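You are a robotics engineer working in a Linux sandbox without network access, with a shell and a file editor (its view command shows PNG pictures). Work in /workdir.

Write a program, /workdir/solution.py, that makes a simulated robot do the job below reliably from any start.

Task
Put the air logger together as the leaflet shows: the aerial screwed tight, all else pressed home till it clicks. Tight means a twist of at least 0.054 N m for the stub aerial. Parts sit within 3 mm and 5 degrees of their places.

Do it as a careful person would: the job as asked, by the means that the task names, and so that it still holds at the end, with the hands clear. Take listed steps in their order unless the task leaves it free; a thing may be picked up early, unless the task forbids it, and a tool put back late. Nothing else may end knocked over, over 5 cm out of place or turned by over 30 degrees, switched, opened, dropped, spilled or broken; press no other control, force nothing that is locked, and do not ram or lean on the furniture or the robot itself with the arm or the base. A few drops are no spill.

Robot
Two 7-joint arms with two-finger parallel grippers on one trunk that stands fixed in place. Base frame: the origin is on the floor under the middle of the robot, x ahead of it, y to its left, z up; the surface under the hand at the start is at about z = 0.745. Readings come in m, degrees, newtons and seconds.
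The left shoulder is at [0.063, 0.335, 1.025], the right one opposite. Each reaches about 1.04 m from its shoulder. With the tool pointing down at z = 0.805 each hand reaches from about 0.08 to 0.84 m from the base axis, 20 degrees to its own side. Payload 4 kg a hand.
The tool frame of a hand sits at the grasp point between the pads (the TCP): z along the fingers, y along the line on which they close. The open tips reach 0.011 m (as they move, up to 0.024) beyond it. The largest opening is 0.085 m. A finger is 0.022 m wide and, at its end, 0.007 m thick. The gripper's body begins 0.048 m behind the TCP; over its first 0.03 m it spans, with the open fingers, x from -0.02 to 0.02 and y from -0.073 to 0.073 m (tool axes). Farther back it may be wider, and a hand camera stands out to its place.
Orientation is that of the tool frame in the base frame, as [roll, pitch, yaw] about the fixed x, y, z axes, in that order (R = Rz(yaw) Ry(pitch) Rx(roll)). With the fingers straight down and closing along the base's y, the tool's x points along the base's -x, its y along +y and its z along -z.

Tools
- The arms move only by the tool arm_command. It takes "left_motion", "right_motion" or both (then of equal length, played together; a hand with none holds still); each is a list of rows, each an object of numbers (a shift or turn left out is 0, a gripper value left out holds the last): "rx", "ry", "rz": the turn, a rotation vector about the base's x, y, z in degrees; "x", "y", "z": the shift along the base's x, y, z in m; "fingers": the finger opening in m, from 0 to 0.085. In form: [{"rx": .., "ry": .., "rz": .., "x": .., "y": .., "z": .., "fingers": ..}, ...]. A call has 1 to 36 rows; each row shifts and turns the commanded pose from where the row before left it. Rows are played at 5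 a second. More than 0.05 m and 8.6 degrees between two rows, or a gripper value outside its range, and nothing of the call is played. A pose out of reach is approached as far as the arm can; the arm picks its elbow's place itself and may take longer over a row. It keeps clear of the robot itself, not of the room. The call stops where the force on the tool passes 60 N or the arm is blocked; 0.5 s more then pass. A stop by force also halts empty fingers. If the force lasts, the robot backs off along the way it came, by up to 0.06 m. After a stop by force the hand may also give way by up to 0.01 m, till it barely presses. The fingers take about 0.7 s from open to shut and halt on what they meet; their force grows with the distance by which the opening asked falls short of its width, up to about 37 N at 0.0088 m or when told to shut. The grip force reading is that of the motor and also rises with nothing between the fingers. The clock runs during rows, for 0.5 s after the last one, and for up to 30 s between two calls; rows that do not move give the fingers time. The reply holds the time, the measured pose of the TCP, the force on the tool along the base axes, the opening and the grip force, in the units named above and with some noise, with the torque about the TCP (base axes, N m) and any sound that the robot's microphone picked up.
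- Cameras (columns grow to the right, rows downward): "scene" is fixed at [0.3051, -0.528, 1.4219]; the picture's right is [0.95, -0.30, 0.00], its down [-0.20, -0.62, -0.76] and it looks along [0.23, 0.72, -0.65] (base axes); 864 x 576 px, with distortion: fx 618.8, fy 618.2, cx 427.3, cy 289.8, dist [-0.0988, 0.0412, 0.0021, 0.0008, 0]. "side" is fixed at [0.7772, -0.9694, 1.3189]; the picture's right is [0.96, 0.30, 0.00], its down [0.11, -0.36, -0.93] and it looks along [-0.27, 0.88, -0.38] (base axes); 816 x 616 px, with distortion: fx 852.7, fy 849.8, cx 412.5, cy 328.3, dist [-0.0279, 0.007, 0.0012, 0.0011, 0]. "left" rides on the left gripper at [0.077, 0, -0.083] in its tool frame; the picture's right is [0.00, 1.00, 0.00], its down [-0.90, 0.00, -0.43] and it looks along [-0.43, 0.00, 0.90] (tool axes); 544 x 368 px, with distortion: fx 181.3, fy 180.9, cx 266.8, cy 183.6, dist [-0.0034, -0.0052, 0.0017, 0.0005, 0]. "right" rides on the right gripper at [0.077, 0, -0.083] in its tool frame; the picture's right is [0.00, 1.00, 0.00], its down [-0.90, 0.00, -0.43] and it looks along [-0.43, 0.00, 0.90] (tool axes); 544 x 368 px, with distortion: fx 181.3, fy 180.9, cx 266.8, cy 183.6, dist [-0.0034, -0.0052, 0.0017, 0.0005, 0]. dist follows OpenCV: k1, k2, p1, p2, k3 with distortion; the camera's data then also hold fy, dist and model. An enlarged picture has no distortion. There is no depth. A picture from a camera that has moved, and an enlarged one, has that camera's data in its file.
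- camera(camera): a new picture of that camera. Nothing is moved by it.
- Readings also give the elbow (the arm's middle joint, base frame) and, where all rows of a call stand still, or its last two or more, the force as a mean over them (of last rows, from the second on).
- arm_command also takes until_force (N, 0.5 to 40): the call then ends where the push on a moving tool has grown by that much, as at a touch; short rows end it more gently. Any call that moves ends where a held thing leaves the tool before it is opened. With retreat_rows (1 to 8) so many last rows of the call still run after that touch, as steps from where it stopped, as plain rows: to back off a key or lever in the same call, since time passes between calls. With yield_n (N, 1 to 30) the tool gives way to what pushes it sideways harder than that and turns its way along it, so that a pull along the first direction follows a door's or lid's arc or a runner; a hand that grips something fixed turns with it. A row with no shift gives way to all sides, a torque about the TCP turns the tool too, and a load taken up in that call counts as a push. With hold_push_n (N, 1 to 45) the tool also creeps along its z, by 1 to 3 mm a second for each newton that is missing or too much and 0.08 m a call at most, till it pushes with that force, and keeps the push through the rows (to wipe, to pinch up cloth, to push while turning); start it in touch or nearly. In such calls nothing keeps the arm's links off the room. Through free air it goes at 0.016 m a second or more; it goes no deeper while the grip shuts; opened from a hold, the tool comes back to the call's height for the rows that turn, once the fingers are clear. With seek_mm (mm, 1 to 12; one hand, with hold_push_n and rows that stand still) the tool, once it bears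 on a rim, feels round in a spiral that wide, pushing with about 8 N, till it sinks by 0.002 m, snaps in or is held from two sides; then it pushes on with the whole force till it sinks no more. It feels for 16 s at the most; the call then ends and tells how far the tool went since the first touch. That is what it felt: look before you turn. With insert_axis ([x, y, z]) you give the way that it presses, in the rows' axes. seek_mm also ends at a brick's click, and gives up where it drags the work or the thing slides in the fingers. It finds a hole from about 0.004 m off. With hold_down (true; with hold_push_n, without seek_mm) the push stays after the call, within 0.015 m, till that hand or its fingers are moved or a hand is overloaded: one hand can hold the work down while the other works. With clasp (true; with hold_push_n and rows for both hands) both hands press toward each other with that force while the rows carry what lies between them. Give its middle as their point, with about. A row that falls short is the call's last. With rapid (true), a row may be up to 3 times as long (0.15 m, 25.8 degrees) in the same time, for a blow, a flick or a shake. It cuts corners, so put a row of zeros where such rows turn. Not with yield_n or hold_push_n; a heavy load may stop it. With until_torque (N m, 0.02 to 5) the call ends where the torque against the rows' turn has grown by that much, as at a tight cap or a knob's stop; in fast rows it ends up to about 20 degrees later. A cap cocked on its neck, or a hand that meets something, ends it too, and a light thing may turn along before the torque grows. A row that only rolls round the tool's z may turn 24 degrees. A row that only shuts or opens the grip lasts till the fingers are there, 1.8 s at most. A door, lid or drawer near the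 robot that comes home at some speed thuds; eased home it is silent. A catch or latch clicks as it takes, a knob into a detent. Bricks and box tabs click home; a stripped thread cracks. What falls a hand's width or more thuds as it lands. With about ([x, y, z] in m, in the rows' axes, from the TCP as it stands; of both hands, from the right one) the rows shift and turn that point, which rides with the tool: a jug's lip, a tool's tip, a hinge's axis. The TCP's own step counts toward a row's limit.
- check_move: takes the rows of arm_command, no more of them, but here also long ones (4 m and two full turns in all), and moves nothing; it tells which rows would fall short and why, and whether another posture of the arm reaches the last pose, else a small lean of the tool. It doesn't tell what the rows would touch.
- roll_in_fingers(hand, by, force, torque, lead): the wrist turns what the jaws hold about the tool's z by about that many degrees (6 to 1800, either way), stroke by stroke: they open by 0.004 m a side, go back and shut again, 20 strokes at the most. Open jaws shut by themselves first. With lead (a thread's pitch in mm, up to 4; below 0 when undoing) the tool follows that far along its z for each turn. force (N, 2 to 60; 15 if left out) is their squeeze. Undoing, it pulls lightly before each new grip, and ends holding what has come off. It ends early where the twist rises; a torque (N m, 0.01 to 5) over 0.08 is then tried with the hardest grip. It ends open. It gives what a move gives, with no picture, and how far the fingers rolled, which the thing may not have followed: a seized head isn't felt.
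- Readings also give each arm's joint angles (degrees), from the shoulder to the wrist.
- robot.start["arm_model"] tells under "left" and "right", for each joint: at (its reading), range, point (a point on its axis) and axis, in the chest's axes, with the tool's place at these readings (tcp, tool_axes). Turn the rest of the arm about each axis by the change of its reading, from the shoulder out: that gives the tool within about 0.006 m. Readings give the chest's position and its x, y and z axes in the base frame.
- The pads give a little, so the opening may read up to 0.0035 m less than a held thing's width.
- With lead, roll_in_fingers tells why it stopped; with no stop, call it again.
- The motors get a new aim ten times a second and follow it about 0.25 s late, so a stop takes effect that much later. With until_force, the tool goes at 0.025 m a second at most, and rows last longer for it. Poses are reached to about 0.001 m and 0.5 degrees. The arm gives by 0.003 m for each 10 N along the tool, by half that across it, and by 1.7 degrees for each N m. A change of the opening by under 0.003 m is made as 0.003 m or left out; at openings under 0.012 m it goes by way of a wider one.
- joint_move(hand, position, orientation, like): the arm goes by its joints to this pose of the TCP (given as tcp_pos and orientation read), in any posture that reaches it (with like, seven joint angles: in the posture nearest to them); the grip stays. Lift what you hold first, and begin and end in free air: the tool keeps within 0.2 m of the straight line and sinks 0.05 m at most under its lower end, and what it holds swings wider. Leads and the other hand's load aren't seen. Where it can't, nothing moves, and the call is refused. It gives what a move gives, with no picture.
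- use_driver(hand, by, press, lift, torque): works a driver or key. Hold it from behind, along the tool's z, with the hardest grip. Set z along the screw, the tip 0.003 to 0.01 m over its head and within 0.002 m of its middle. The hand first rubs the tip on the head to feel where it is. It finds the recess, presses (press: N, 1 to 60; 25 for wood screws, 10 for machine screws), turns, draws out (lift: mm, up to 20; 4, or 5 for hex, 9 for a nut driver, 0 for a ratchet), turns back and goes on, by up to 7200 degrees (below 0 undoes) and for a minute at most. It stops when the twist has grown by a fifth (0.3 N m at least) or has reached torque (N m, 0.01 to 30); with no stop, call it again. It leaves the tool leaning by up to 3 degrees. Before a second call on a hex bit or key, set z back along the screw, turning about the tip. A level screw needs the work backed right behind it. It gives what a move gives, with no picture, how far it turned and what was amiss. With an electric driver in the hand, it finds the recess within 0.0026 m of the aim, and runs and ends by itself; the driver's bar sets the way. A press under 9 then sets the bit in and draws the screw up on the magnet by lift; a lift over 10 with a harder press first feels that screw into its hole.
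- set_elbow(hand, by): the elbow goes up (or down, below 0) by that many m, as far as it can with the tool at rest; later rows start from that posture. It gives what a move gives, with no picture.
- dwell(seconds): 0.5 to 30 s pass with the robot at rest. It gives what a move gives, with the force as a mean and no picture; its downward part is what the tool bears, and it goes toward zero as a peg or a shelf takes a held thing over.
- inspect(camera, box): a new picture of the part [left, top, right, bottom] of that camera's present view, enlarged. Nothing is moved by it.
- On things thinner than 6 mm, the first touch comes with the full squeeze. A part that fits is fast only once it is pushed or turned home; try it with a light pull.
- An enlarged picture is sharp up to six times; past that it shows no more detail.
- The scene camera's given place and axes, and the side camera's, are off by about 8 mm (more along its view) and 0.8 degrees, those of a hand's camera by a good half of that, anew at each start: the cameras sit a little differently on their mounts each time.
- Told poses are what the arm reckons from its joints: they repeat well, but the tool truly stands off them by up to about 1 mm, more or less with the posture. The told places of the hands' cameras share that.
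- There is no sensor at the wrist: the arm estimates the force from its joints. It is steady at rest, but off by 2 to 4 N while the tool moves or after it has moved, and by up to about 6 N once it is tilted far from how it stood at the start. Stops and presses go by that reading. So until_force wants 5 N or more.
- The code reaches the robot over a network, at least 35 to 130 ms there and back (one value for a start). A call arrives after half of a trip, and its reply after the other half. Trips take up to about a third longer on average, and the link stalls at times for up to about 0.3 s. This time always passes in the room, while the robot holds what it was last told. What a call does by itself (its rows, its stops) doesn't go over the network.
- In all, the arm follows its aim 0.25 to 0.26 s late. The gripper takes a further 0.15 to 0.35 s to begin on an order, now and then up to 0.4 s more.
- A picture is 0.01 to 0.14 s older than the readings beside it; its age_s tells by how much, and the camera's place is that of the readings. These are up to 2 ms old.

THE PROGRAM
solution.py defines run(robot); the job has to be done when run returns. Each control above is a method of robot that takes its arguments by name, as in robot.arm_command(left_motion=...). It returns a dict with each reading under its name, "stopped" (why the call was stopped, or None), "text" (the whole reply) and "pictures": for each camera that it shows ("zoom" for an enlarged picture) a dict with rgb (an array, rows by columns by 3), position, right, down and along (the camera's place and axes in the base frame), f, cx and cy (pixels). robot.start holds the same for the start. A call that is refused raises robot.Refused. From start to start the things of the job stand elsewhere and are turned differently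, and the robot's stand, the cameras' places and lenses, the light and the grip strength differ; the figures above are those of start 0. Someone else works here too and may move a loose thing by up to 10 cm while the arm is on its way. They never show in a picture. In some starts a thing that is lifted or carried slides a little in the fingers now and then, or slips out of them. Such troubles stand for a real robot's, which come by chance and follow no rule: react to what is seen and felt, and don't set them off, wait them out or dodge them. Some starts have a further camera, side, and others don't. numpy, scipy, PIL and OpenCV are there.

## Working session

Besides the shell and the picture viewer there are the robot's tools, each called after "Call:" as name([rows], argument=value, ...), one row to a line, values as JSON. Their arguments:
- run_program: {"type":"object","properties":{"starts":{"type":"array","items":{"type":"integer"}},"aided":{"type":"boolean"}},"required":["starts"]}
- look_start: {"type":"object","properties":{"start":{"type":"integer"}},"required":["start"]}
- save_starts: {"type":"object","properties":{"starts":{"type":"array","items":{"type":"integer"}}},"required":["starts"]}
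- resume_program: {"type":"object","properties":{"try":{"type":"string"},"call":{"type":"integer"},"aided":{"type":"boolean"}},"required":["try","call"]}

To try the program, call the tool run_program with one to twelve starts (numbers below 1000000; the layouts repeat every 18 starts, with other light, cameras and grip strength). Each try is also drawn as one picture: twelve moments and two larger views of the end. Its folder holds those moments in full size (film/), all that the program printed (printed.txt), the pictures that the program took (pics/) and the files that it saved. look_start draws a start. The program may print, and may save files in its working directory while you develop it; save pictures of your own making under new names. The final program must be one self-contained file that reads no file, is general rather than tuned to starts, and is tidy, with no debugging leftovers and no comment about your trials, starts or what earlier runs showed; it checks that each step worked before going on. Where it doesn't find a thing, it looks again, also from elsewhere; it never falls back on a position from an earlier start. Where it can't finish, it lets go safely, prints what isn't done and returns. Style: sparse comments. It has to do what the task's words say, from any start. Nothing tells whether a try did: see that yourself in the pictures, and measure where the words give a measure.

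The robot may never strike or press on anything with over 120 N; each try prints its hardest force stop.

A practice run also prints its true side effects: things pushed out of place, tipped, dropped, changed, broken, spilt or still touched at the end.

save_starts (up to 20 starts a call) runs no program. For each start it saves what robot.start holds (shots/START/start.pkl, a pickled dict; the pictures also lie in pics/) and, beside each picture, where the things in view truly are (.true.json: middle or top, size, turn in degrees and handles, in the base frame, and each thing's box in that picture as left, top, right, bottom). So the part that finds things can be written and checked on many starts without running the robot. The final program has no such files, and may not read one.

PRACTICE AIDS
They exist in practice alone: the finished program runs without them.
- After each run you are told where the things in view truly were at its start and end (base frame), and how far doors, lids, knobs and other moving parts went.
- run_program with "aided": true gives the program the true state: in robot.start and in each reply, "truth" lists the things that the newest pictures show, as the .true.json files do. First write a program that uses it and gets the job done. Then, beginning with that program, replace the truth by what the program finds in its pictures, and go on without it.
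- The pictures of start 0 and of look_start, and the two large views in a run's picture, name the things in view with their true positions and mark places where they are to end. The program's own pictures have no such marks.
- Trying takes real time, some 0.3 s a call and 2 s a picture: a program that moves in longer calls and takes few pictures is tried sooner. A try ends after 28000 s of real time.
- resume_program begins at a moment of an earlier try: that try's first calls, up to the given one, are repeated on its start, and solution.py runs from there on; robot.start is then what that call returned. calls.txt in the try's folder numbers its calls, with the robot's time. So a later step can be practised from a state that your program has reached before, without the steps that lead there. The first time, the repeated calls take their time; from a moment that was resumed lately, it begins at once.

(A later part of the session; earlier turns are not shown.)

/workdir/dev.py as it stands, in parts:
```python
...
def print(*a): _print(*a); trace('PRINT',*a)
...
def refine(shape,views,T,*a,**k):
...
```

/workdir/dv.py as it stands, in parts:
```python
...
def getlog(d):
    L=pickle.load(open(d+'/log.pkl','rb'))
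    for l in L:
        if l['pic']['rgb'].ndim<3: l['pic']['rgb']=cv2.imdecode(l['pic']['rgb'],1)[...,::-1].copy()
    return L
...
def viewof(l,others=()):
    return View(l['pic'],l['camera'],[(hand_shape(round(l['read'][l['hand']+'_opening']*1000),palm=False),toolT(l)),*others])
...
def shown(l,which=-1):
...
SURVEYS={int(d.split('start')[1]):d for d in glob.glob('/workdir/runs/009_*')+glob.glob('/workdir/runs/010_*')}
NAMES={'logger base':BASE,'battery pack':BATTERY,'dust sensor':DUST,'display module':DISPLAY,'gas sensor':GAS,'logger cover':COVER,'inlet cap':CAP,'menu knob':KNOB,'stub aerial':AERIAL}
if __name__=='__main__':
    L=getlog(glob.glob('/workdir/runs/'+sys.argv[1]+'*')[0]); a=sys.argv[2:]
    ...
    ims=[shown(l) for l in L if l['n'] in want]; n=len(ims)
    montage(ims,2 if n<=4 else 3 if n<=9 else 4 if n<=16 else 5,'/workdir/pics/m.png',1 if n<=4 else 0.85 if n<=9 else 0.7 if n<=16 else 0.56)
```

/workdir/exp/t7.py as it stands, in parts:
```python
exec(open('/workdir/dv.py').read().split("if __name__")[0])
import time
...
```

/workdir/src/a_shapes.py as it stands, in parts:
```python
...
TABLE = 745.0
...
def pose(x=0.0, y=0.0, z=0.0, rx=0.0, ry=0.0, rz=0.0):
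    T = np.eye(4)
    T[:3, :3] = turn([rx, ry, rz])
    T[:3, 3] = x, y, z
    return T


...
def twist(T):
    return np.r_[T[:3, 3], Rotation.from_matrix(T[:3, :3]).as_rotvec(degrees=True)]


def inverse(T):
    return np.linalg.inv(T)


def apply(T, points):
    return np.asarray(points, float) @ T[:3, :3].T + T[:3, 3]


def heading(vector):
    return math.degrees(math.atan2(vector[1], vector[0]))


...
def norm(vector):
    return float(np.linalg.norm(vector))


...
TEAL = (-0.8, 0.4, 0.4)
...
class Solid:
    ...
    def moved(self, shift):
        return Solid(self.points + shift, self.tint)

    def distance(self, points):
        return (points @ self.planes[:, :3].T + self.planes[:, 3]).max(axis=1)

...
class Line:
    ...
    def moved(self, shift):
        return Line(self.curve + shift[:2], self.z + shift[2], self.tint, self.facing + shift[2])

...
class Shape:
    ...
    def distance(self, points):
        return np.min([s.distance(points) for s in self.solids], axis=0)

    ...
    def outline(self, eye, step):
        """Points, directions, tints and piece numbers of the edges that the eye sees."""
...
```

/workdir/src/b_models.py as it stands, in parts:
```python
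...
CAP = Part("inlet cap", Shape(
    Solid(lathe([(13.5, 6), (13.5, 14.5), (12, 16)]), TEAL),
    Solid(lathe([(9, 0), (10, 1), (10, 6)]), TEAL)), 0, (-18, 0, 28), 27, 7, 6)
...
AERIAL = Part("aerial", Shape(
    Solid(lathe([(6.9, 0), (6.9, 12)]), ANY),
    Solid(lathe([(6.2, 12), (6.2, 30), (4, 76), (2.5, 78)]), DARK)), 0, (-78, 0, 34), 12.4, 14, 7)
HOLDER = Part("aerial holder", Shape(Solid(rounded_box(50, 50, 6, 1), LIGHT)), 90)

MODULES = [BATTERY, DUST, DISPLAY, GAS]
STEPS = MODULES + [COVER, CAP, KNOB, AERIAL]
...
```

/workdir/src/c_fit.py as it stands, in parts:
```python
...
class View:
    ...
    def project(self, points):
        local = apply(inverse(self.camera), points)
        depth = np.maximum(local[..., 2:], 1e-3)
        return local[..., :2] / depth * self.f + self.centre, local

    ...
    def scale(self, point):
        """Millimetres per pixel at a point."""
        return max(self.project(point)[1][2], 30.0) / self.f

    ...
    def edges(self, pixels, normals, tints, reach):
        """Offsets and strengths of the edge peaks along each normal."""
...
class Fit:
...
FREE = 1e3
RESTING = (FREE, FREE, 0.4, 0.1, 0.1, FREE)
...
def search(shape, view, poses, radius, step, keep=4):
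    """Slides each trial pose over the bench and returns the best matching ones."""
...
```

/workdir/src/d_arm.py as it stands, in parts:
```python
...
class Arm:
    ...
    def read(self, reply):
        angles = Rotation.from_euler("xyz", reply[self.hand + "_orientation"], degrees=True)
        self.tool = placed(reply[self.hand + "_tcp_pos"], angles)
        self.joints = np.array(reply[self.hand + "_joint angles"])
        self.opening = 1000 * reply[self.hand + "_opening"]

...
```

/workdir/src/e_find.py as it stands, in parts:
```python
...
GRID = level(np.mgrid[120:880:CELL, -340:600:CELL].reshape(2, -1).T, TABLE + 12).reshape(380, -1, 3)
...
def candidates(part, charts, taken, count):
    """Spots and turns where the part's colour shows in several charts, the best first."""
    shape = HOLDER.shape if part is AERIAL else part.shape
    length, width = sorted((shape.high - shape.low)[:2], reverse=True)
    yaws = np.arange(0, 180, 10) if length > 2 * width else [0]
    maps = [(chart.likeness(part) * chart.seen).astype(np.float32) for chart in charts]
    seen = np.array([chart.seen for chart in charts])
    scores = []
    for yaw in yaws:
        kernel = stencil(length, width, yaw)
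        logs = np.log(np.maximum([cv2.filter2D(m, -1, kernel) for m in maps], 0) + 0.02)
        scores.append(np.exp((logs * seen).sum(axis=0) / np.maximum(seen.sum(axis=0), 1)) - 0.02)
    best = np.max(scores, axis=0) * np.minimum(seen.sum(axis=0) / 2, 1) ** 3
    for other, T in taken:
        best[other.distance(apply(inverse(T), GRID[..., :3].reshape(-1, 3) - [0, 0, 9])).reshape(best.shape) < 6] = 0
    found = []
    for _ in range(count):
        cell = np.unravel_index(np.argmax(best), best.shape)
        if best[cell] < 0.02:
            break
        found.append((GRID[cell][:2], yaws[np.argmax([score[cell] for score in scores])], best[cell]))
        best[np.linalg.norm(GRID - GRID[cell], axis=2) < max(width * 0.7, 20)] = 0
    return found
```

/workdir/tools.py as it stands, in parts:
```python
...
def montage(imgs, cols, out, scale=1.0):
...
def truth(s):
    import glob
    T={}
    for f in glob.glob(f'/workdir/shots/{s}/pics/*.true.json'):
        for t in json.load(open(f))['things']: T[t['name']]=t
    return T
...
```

```bash
cd /workdir && python - <<'EOF'
s=open('src/e_find.py').read()
s=s.replace('''        best[other.distance(apply(inverse(T), GRID[..., :3].reshape(-1, 3) - [0, 0, 9])).reshape(best.shape) < 6] = 0
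''','''        local = apply(inverse(T), GRID)
        best[((local > other.low - 6) & (local < other.high + 6))[..., :2].all(axis=2)] = 0
''')
s+='''

def match(shape, view, guess, yaws, radius, sigma):
    """The best fit within a radius of a guess, turned by one of these angles."""
    middle = apply(guess, shape.middle)
    trials = [pose(*middle, rz=yaw) @ pose(*-middle) @ guess for yaw in yaws]
    fits = [refine(shape, [view], found.T, sigma) for found in search(shape, view, trials, radius, 1.5)]
    return max(fits, key=lambda fit: fit.score, default=Fit(guess, 0.0))


def turns(shape, period, within=180):
    """Trial turns, finer for larger things."""
    step = min(10.0, 200 / shape.radius)
    half = min(period / 2, within)
    return np.arange(-half, half + 0.1, step) if period else [0.0]
'''
open('src/e_find.py','w').write(s)
s=open('src/b_models.py').read()
s=s.replace('''MODULES = [''','''PERCHED = Shape(*AERIAL.shape.pieces, HOLDER.shape.pieces[0].moved(np.array([0, 0, -6])))

MODULES = [''').replace("LIGHT)), 90)\n\nPERCHED","LIGHT)), 90)\nPERCHED")
open('src/b_models.py','w').write(s)
EOF
cat > exp/t8.py <<'EOF'
exec(open('/workdir/dv.py').read().split("if __name__")[0])
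import time
rng=np.random.default_rng(0); R={n:[] for n in NAMES}; W={n:[] for n in NAMES}; bad=[]
def go(n,v,c,yaw):
    p=NAMES[n]; shape,per,z=(PERCHED,90,6) if p is AERIAL else (p.shape,p.period,0)
    if per==360: ys=turns(shape,360,12); ys=np.r_[ys,ys+180]; y0=yaw+rng.uniform(-7,7)+180*rng.integers(2)
    else: ys=turns(shape,per); y0=0
    return shape,match(shape,v,pose(*(c[:2]+rng.uniform(-12,12,2)),TABLE+z,rz=y0),ys,25,(FREE,FREE,5,.5,.5,FREE))
for s in range(18):
    T=truth(s)
    for l in getlog(SURVEYS[s]):
        n=l.get('tag')
        if n not in NAMES: continue
        c=np.array(T[n]['centre'])*1000; v=viewof(l); t0=time.time(); shape,f=go(n,v,c,T[n]['yaw']); per=NAMES[n].period
        ye=abs((heading(f.T[:3,0])-T[n]['yaw']+per/2)%per-per/2) if per else 0
        R[n].append((f.score,norm(f.T[:2,3]-c[:2]),ye,time.time()-t0))
        if f.score<0.7 or ye>3: 
            P,nn,t,_=v.outline(shape,f.T); uv=v.project(P)[0]; o,st=v.edges(uv,nn,t,3)
            l['fits']=[dict(uv=uv,hit=((abs(o)<1.2)&(st>1.5*v.floor)).any(1),score=f.score,size=0)]; l['who']=[str(s),n]; bad.append((f.score,shown(l)))
        if s%3==0:
            for m in NAMES:
                if m!=n and NAMES[m].period!=360 and norm(np.array(T[m]['centre'])[:2]*1000-c[:2])>60: W[m].append((round(go(m,v,c,0)[1].score,2),n[:6]))
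for n,v in R.items():
    v=np.array(v); print(n,len(v),'score',np.sort(v[:,0])[:5],np.median(v[:,0]).round(2),'maxd',v[:,1].max().round(1),'yaw',v[:,2].max().round(1),'t',v[:,3].mean().round(2),'wrong',sorted(W[n])[-3:])
bad.sort(key=lambda b:b[0]); montage([b[1] for b in bad[:12]],4,'pics/m.png',0.7)
EOF
time python exp/t8.py
```

```text
logger base 26 score [0.69 0.71 0.73 0.73 0.76] 0.84 maxd 7.3 yaw 0.5 t 1.23 wrong []
battery pack 18 score [0.79 0.81 0.99 0.99 1.  ] 1.0 maxd 7.1 yaw 0.8 t 0.21 wrong [(0.44, 'displa'), (0.62, 'displa'), (0.64, 'displa')]
dust sensor 20 score [0.83 0.83 0.84 0.85 0.94] 0.98 maxd 6.9 yaw 1.0 t 0.18 wrong [(0.39, 'logger'), (0.46, 'logger'), (0.48, 'logger')]
display module 15 score [0.78 0.8  0.85 0.87 0.87] 0.91 maxd 5.5 yaw 0.5 t 0.35 wrong [(0.63, 'logger'), (0.64, 'logger'), (0.65, 'logger')]
gas sensor 21 score [0.54 0.77 0.79 0.81 0.81] 0.85 maxd 6.9 yaw 0.0 t 0.04 wrong [(0.4, 'inlet '), (0.41, 'stub a'), (0.44, 'logger')]
logger cover 15 score [0.74 0.79 0.88 0.9  0.9 ] 0.96 maxd 7.4 yaw 0.8 t 0.43 wrong []
inlet cap 19 score [0.15 0.22 0.28 0.4  0.57] 0.9 maxd 14.6 yaw 0.0 t 0.02 wrong [(0.29, 'logger'), (0.31, 'logger'), (0.36, 'logger')]
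menu knob 15 score [0.44 0.89 0.93 0.95 0.98] 1.0 maxd 8.0 yaw 0.0 t 0.02 wrong [(0.52, 'logger'), (0.57, 'dust s'), (0.61, 'dust s')]
stub aerial 18 score [0.76 0.77 0.8  0.8  0.81] 0.9 maxd 10.0 yaw 0.0 t 0.27 wrong [(0.5, 'logger'), (0.54, 'logger'), (0.61, 'logger')]
real	1m52.945s
user	1m48.418s
sys	0m5.050s
```

View /workdir/pics/m.png

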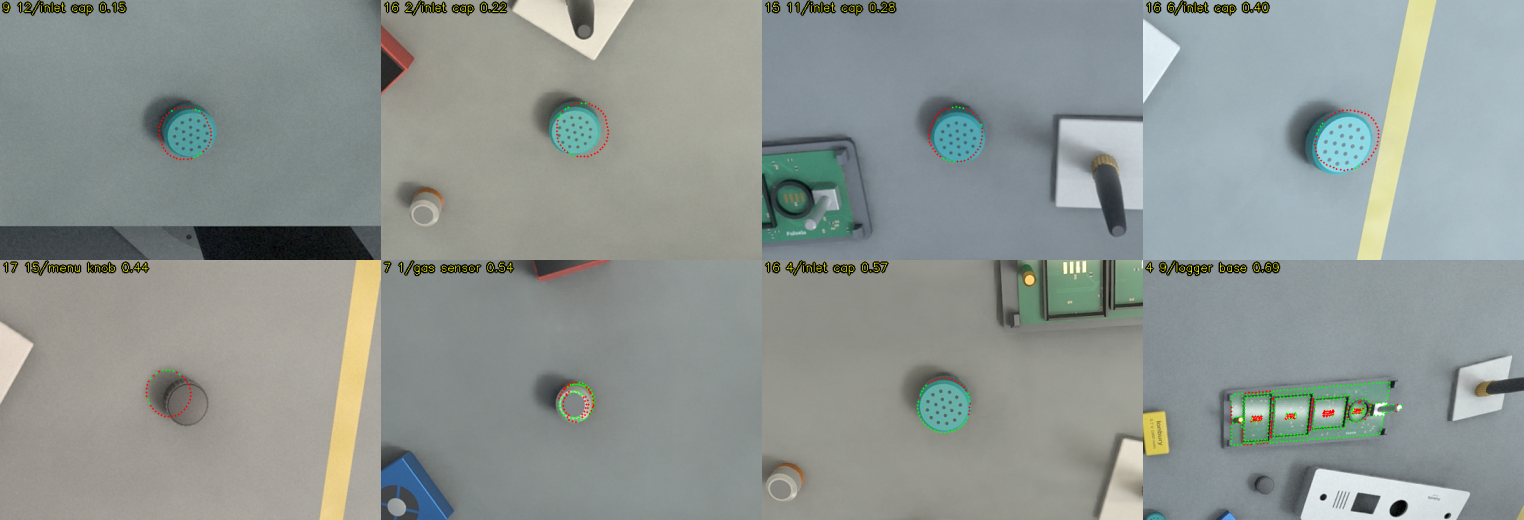

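```bash
cd /workdir && cat > exp/t9.py <<'EOF'
exec(open('/workdir/dv.py').read().split("if __name__")[0])
ims=[]
for s,n in ((12,9),(2,16),(11,15),(15,17),(1,7)):
    l=[l for l in getlog(SURVEYS[s]) if l['n']==n][0]; v=viewof(l); p=NAMES[l['tag']]; c=np.array(truth(s)[l['tag']]['centre'])*1000
    f=search(p.shape,v,[pose(*c[:2],TABLE)],25,1.5)[0]; print(s,'floor',v.floor,'search',f.score,f.T[:3,3]-c, v.scale(c))
    for sg in ((FREE,FREE,5,.5,.5,FREE),RESTING):
        for k in (1,2,3,4):
            g=refine(p.shape,[v],f.T,sg,reaches=(3,1.5,.7,.4)[:k]); print('   ',twist(g.T)-np.r_[c[:2],TABLE,0,0,0],round(g.score,2))
    u=v.project(c)[0].astype(int); ims.append(l['pic']['rgb'][u[1]-70:u[1]+70,u[0]-70:u[0]+70])
    if p is CAP: print((v.rgb[u[1],u[0]+20:u[0]+60]@np.array(TEAL)).round())
montage(ims,5,'pics/m.png',2.2)
EOF
python exp/t9.py
```

```text
12 floor 2.048593 search 0.8732122894067371 [ 0.  0. -8.] 0.3764232679710915
    [ 2.31  1.56  5.01 -0.01  0.21  4.21] 0.89
    [2.73 1.72 5.91 0.04 0.15 4.89] 0.89
    [ 2.83  1.75  6.14 -0.01  0.11  5.  ] 0.85
    [ 2.81  1.75  6.09 -0.02  0.11  5.26] 0.87
    [ 0.46  0.72  0.62 -0.    0.01  4.24] 0.8
    [0.24 0.66 0.3  0.   0.   8.16] 0.7
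    [ 0.14  0.59  0.16  0.   -0.   10.32] 0.67
    [ 0.14  0.6   0.16  0.   -0.   14.32] 0.67
[55. 55. 54. 54. 54. 55. 55. 55. 55. 56. 57. 58. 58. 58. 61. 64. 64. 58. 45. 28. 16.  9.  7.  7.  7.  7.  7.  7.  7.  7.  8.  8.  8.  8.  8.  8.  9.  9.  9.  9.]
2 floor 1.6361195 search 0.9221683790278842 [ 3.  0. -8.] 0.37051889459572074
    [ 1.46 -0.5  -5.1   0.03  0.12 -0.09] 0.89
    [ 1.75 -0.5  -4.41 -0.    0.07  0.69] 0.91
    [ 1.85 -0.5  -4.21 -0.02  0.07  1.69] 0.89
    [ 1.88 -0.48 -4.11  0.03  0.05  2.02] 0.89
    [ 3.12 -0.39 -0.86  0.    0.01  2.51] 0.89
    [ 3.26 -0.4  -0.57  0.    0.    4.56] 0.87
    [ 3.31 -0.41 -0.46 -0.    0.    3.76] 0.85
    [ 3.32 -0.41 -0.46 -0.    0.    3.4 ] 0.87
[58. 58. 57. 56. 56. 56. 56. 57. 57. 57. 57. 57. 58. 59. 62. 67. 70. 65. 53. 33. 14.  2. -2. -3. -3. -3. -4. -4. -4. -4. -3. -3. -3. -3. -3. -3. -3. -3. -3. -3.]
11 floor 1.5651032 search 0.9244715402201567 [-1.5 -4.5 -8. ] 0.36357787141710235
    [-0.91 -3.92  1.23  0.09  0.13 -0.88] 0.94
    [-0.59 -4.03  2.05  0.02  0.08 -4.02] 0.92
    [-0.45 -4.1   2.4   0.01  0.07 -8.76] 0.9
    [ -0.55  -4.1    2.18  -0.05   0.1  -12.88] 0.94
    [-1.23 -3.83  0.25  0.01  0.   -0.98] 0.94
    [-1.23 -3.85  0.27  0.    0.   -2.81] 0.94
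    [-1.23 -3.87  0.27 -0.    0.   -6.07] 0.92
    [ -1.24  -3.88   0.27  -0.     0.   -11.01] 0.92
[66. 67. 67. 65. 60. 53. 44. 35. 31. 35. 45. 56. 63. 66. 67. 67. 68. 68. 69. 70. 72. 73. 73. 70. 64. 56. 46. 35. 25. 17. 12. 10.  9.  9.  8.  9.  9.  9.  9. 10.]
15 floor 1.9108063 search 0.6308437031382641 [ 0.   7.5 -8. ] 0.3353257379217034
    [ 1.14  8.11  5.68  0.73  0.68 76.17] 0.44
    [ 0.51  8.48 -0.43  0.52 -0.29 71.  ] 0.42
    [ 0.66  8.51  1.37  0.21 -0.14 55.59] 0.33
    [ 0.55  8.52  2.23  0.16 -0.05 66.07] 0.36
    [ 0.81  7.6   0.13  0.02  0.02 71.02] 0.36
    [ 1.    7.53 -0.05  0.02  0.   76.12] 0.33
    [ 1.13  7.4   0.02 -0.01  0.   60.96] 0.36
    [ 1.2   7.29 -0.02  0.   -0.   61.46] 0.36
1 floor 1.3169953 search 0.48367757670261524 [-4.5 -1.5 -9. ] 0.3314981860246704
    [ -6.47   0.62 -18.28  -1.07  -0.71  45.04] 0.6
    [-6.08 -1.77 -2.43 -0.07  0.18 41.08] 0.61
    [-5.74 -1.6  -2.5   0.06 -0.03 25.62] 0.38
    [-5.56 -1.56 -1.65  0.06  0.03  7.71] 0.44
    [-4.5  -0.48 -0.02 -0.02  0.02 -4.15] 0.8
    [ -4.49  -0.46   0.04   0.     0.   -10.46] 0.83
    [ -4.47  -0.46   0.02  -0.     0.   -13.81] 0.82
    [ -4.47  -0.47   0.02  -0.     0.   -15.51] 0.8
```

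View /workdir/pics/m.png

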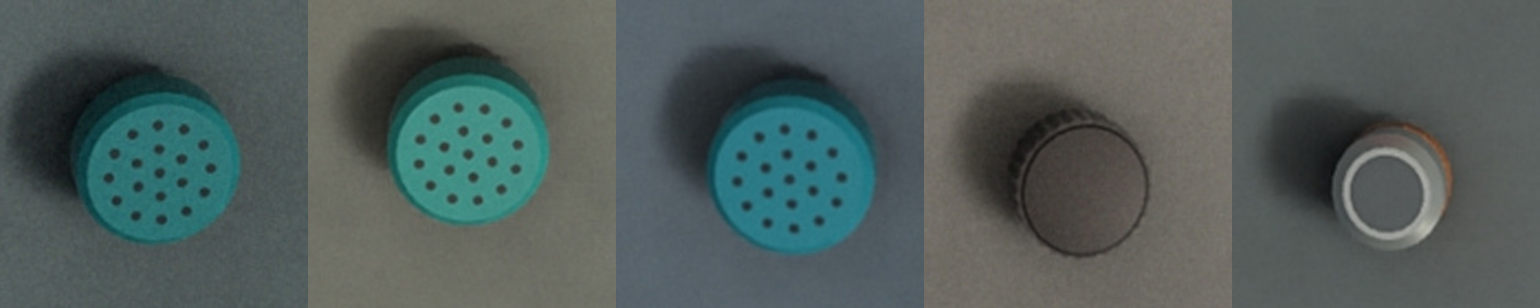

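```bash
cd /workdir; ls; ls src exp runs; wc -l src/*.py; cat src/a_shapes.py src/b_models.py
```

```text
build.py
dev.py
dv.py
exp
layouts.txt
pics
runs
shots
solution.py
src
start0
tools.py
exp:
ba.pkl
ba.py
collect.py
d1.pkl
dims.py
lib0.py
lib1.py
reach.py
scale.py
scale2.py
t1.py
t2.py
t3.py
t4.py
t5.py
t6.py
t7.py
t8.py
t9.py

runs:
002_start0
003_start0
004_start0
005_start0
006_start0
007_start0
008_start0
009_start1
009_start10
009_start11
009_start12
009_start2
009_start3
009_start4
009_start5
009_start6
009_start7
009_start8
009_start9
010_start0
010_start13
010_start14
010_start15
010_start16
010_start17

src:
a_shapes.py
b_models.py
c_fit.py
d_arm.py
e_find.py
  210 src/a_shapes.py
  113 src/b_models.py
  159 src/c_fit.py
  224 src/d_arm.py
   89 src/e_find.py
  795 total
"""Assembles the air logger. Lengths are in mm and angles in degrees."""
import math
from dataclasses import dataclass
from functools import cached_property, lru_cache

import cv2
import numpy as np
from scipy.optimize import least_squares
from scipy.spatial import ConvexHull
from scipy.spatial.transform import Rotation

TABLE = 745.0


# ---------------------------------------------------------------- poses

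def turn(vector):
    return cv2.Rodrigues(np.radians(np.asarray(vector, float)))[0]


def pose(x=0.0, y=0.0, z=0.0, rx=0.0, ry=0.0, rz=0.0):
    T = np.eye(4)
    T[:3, :3] = turn([rx, ry, rz])
    T[:3, 3] = x, y, z
    return T


def placed(position, rotation):
    """A pose from the robot's own units."""
    T = pose(*1000 * np.array(position))
    T[:3, :3] = rotation.as_matrix()
    return T


def twist(T):
    return np.r_[T[:3, 3], Rotation.from_matrix(T[:3, :3]).as_rotvec(degrees=True)]


def inverse(T):
    return np.linalg.inv(T)


def apply(T, points):
    return np.asarray(points, float) @ T[:3, :3].T + T[:3, 3]


def heading(vector):
    return math.degrees(math.atan2(vector[1], vector[0]))


def wrap(angle):
    return (angle + 180.0) % 360.0 - 180.0


def tilt(T):
    return math.degrees(math.acos(np.clip(T[2, 2], -1.0, 1.0)))


def norm(vector):
    return float(np.linalg.norm(vector))


# ---------------------------------------------------------------- shapes

# A tint is the mix of red, green and blue that is higher inside an edge than outside.
ANY = (0.0, 0.0, 0.0)
LIGHT = (0.33, 0.34, 0.33)
DARK = (-0.33, -0.34, -0.33)
YELLOW = (0.4, 0.4, -0.8)
BLUE = (-0.7, 0.0, 0.7)
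RED = (0.8, -0.4, -0.4)
TEAL = (-0.8, 0.4, 0.4)
GREEN = (-0.6, 0.8, -0.2)
ORANGE = (0.7, 0.0, -0.7)
GOLD = (0.8, -0.3, -0.5)
ON_BOARD = (0.2, -0.9, 0.0)
IN_RIM = (-0.2, 0.9, 0.0)


def circle(radius, x=0.0, count=48):
    angles = np.linspace(0, 2 * np.pi, count, endpoint=False)
    return np.c_[x + radius * np.cos(angles), radius * np.sin(angles)]


def oblong(length, width, x=0.0, corner=0.0):
    angles = np.radians(np.linspace(0, 90, 5) if corner else [45.0])
    arcs = []
    for quarter, (sx, sy) in enumerate([(1, 1), (-1, 1), (-1, -1), (1, -1)]):
        a = angles + quarter * np.pi / 2
        middle = [x + sx * (length / 2 - corner), sy * (width / 2 - corner)]
        arcs.append(middle + corner * np.c_[np.cos(a), np.sin(a)])
    return np.vstack(arcs)


def level(curve, z):
    return np.c_[curve, np.full(len(curve), z)]


def prism(curve, low, high):
    return np.vstack([level(curve, low), level(curve, high)])


def lathe(profile, x=0.0):
    return np.vstack([level(circle(radius, x), z) for radius, z in profile])


def rounded_box(length, width, height, radius):
    layers = []
    for a in np.radians([0, 22.5, 45, 67.5, 90]):
        inset, rise = radius * (1 - math.cos(a)), radius * (1 - math.sin(a))
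        curve = oblong(length - 2 * inset, width - 2 * inset, 0, max(radius - inset, 0.01))
        layers += [level(curve, rise), level(curve, height - rise)]
    return np.vstack(layers)


def resample(ring, lengths, step):
    """Evenly spaced points and directions on a closed polygon."""
    ends = np.cumsum(lengths)
    at = (np.arange(max(8, int(ends[-1] / step))) + 0.5)
    at *= ends[-1] / len(at)
    side = np.searchsorted(ends, at)
    along = (np.roll(ring, -1, axis=0) - ring)[side]
    points = ring[side] + along * (1 - (ends[side] - at) / lengths[side])[:, None]
    return points, along / np.linalg.norm(along, axis=1)[:, None]


class Solid:
    """A convex body: it shows its silhouette if it has a tint, and hides what is behind it."""

    def __init__(self, points, tint=None):
        hull = ConvexHull(points)
        self.points = np.asarray(points, float)[hull.vertices]
        self.planes = np.unique(hull.equations.round(4), axis=0)
        self.tint = tint

    def moved(self, shift):
        return Solid(self.points + shift, self.tint)

    def distance(self, points):
        return (points @ self.planes[:, :3].T + self.planes[:, 3]).max(axis=1)

    def edge(self, eye, step):
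        rays = self.points - eye
        ahead = rays.mean(axis=0) / norm(rays.mean(axis=0))
        right = np.cross(ahead, np.eye(3)[np.argmin(abs(ahead))])
        right /= norm(right)
        depth = rays @ ahead
        flat = rays @ np.c_[right, np.cross(right, ahead)] * (depth.mean() / depth)[:, None]
        order = cv2.convexHull(flat.astype(np.float32), returnPoints=False)[:, 0]
        lengths = np.linalg.norm(np.roll(flat[order], -1, axis=0) - flat[order], axis=1)
        return resample(self.points[order], lengths + 1e-9, step)

    def hides(self, points, eye, margin):
        depth = points @ self.planes[:, :3].T + self.planes[:, 3] - margin
        slope = (eye - points) @ self.planes[:, :3].T
        crossing = -depth / np.where(abs(slope) < 1e-9, 1e-9, slope)
        enter = np.where(slope < 0, crossing, 0.0).max(axis=1)
        leave = np.where(slope >= 0, crossing, 1.0).min(axis=1)
        return enter < leave


class Line:
    """A level curve; for a wall, its height is `facing` where its outside looks at the eye."""

    def __init__(self, curve, z, tint, facing=None):
        self.curve, self.z, self.tint = curve, z, tint
        self.facing = z if facing is None else facing

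    def moved(self, shift):
        return Line(self.curve + shift[:2], self.z + shift[2], self.tint, self.facing + shift[2])

    def edge(self, eye, step):
        lengths = np.linalg.norm(np.roll(self.curve, -1, axis=0) - self.curve, axis=1)
        points, along = resample(self.curve, lengths, step)
        outward = along[:, ::-1] * [1, -1]
        faces = ((eye[:2] - points) * outward).sum(axis=1) > 0
        return np.c_[points, np.where(faces, self.facing, self.z)], level(along, 0.0)


class Shape:
    def __init__(self, *pieces):
        self.pieces = pieces
        self.solids = [p for p in pieces if isinstance(p, Solid)]
        self.edges = [p for p in pieces if p.tint is not None]
        self.points = np.vstack([s.points for s in self.solids])
        self.low, self.high = self.points.min(axis=0), self.points.max(axis=0)
        self.middle = (self.low + self.high) / 2
        self.radius = float(np.linalg.norm(self.points - self.middle, axis=1).max())

    def distance(self, points):
        return np.min([s.distance(points) for s in self.solids], axis=0)

    @cached_property
    def skin(self):
        """Points spread over the surface."""
        ticks = [np.linspace(a, b, 2 + int((b - a) / 4)) for a, b in zip(self.low, self.high)]
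        grid = np.stack(np.meshgrid(*ticks), axis=-1).reshape(-1, 3)
        return grid[abs(self.distance(grid) + 0.5) < 2.0]

    def hides(self, points, eye, margin):
        return np.any([s.hides(points, eye, margin) for s in self.solids], axis=0)

    def outline(self, eye, step):
        """Points, directions, tints and piece numbers of the edges that the eye sees."""
        found = [piece.edge(eye, step) for piece in self.edges]
        points, along = (np.vstack(column) for column in zip(*found))
        piece = np.repeat(np.arange(len(found)), [len(p) for p, _ in found])
        tints = np.array([edge.tint for edge in self.edges])[piece]
        seen = ~self.hides(points, eye, -0.08)
        return points[seen], along[seen], tints[seen], piece[seen]
# ---------------------------------------------------------------- the kit

@dataclass(eq=False)
class Part:
    name: str
    shape: Shape
    period: float           # the turn after which it looks the same; 0 if round
    seat: tuple = None      # where its foot ends up on the base
    width: float = 0.0      # between the fingers
    tips: float = 0.0       # height of the fingertips over its foot
    entry: float = 0.0      # height over the seat at which it can first touch
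    rim: np.ndarray = None  # outside of its socket


def socket(outside, inside, chamfer, x):
    pads = [Line(oblong(1.54, 5.13, x + 3 * k), 8, GOLD) for k in (-1.5, -0.5, 0.5, 1.5)]
    return [Line(outside, 12, ON_BOARD, 8), Line(inside, 8, IN_RIM, 12 - chamfer), *pads]


def box_socket(length, width, x):
    return socket(oblong(length + 4.6, width + 4.6, x), oblong(length + 0.5, width + 0.5, x), 1, x)


BASE = Part("base", Shape(
    Solid(prism(oblong(180, 58, 0, 4), 0, 6)), Line(oblong(164, 50, 0, 3), 8, GREEN),
    *box_socket(26, 42, -55), *box_socket(36, 36, -18), *box_socket(32, 26, 22),
    *socket(circle(11, 53), circle(8.8, 53), 0, 53),
    Solid(lathe([(2.86, 8), (2.86, 40), (1.9, 41)], -78), ANY),
    Solid(lathe([(3, 8), (3, 45), (2, 46)], 72), ANY),
    Solid(prism(oblong(11.8, 11.8, 72), 8, 15.2), ANY)), 360)
BATTERY = Part("battery", Shape(Solid(rounded_box(26, 42, 17, 2), YELLOW)),
               180, (-55, 0, 8), 42, 7, 4, oblong(30.6, 46.6, -55))
DUST = Part("dust sensor", Shape(
    Solid(rounded_box(36, 36, 16.1, 1), BLUE), Line(circle(11), 16.1, ORANGE)),
    90, (-18, 0, 8), 36, 7, 4, oblong(40.6, 40.6, -18))
DISPLAY = Part("display", Shape(
    Solid(rounded_box(32, 26, 21.3, 1), RED), Solid(prism(oblong(29.6, 23.6), 21.3, 23.2), ANY)),
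    180, (22, 0, 8), 26, 8, 4, oblong(36.6, 30.6, 22))
GAS = Part("gas sensor", Shape(
    Solid(lathe([(7.9, 0), (8.5, 0.6), (8.5, 6)]), ORANGE), Line(circle(8.2), 6, BLUE),
    Solid(lathe([(8.2, 6), (8.2, 14), (6.5, 18.1)]), ANY),
    Line(circle(6.5), 18.1, ANY), Line(circle(5.5), 18.1, ANY)),
    0, (53, 0, 8), 16.4, 7, 4, circle(11, 53))
COVER = Part("cover", Shape(
    Solid(prism(oblong(180, 58, 0, 4), 0, 28.2), LIGHT),
    Line(circle(3.9, -78), 28.2, DARK), Line(circle(10.3, -18), 28.2, DARK),
    Line(circle(4.1, 72), 28.2, DARK), Line(oblong(27.9, 21.9, 22, 1.2), 28.2, DARK),
    *[Line(oblong(1.47, 19.7, 51 + 4 * k, 0.6), 28.2, DARK) for k in (-1.5, -0.5, 0.5, 1.5)]),
    360, (0, 0, 6), 58, 8, 40)
CAP = Part("inlet cap", Shape(
    Solid(lathe([(13.5, 6), (13.5, 14.5), (12, 16)]), TEAL),
    Solid(lathe([(9, 0), (10, 1), (10, 6)]), TEAL)), 0, (-18, 0, 28), 27, 7, 6)
KNOB = Part("menu knob", Shape(Solid(lathe([(10, 0), (10, 14.3), (9.2, 15.8)]), DARK)),
            0, (72, 0, 35), 19.6, 3, 11)
AERIAL = Part("aerial", Shape(
    Solid(lathe([(6.9, 0), (6.9, 12)]), ANY),
    Solid(lathe([(6.2, 12), (6.2, 30), (4, 76), (2.5, 78)]), DARK)), 0, (-78, 0, 34), 12.4, 14, 7)
HOLDER = Part("aerial holder", Shape(Solid(rounded_box(50, 50, 6, 1), LIGHT)), 90)
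PERCHED = Shape(*AERIAL.shape.pieces, HOLDER.shape.pieces[0].moved(np.array([0, 0, -6])))

MODULES = [BATTERY, DUST, DISPLAY, GAS]
STEPS = MODULES + [COVER, CAP, KNOB, AERIAL]


@lru_cache(None)
def logger(fitted):
    """The base with these parts on it."""
    pieces = list(BASE.shape.pieces)
    for part in fitted:
        pieces += [piece.moved(np.array(part.seat)) for piece in part.shape.pieces]
        if part.rim is not None:
            pieces.append(Solid(prism(part.rim, 8, 12)))
    return Shape(*pieces)


# ---------------------------------------------------------------- the hand, in its tool frame

def fingertip(opening):
    """How far the tips reach beyond the TCP; the fingers swing on parallel links."""
    return math.sqrt(57.15 ** 2 - (opening / 2 - 5.5) ** 2) - 32.85


def block(x, y, z):
    return np.array([(a, b, c) for a in x for b in y for c in z], float)


PALM = [Solid(block((-38, 38), (-38, 38), (-62, -140))),
        Solid(block((-66, -30), (-24, 24), (-62, -115))),
        Solid(block((40, 102), (-24, 24), (-92, -190))),
        Solid(np.vstack([block([88], (-24, 24), [-60]), block((58, 102), (-24, 24), [-80])]))]


@lru_cache(None)
def hand_shape(opening, palm=True):
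    tip, inner = fingertip(opening), opening / 2
    pad = np.vstack([block((-11, 11), (inner, inner + 7.5), [tip]),
                     block((-11, 11), (inner, inner + 8.5), [tip - 38])])
    finger = np.vstack([block((-9, 9), (inner + 7, inner + 10), [tip - 8]),
                        block((-13.5, 13.5), (inner + 7, inner + 16), [tip - 28]),
                        block((-13.5, 13.5), (inner + 2, inner + 31), [tip - 48])])
    links = np.vstack([block((-19.5, 19.5), (inner + 1, inner + 24), [tip - 38]),
                       block((-19.5, 19.5), (inner - 2, inner + 31), [tip - 52]),
                       block((-19.5, 19.5), (8, 64 + opening / 10), (-62, -92))])
    sides = [Solid(p * [1, side, 1]) for p in (pad, finger, links) for side in (1, -1)]
    return Shape(*sides, *(PALM if palm else PALM[:2]))


def pointing(position, yaw, lean=0.0):
    """Fingers down, the camera standing out toward `yaw`; a lean lifts the camera."""
    T = pose(*position, rz=yaw) @ pose(ry=-lean)
    return T @ np.diag([1.0, -1.0, -1.0, 1.0])
```

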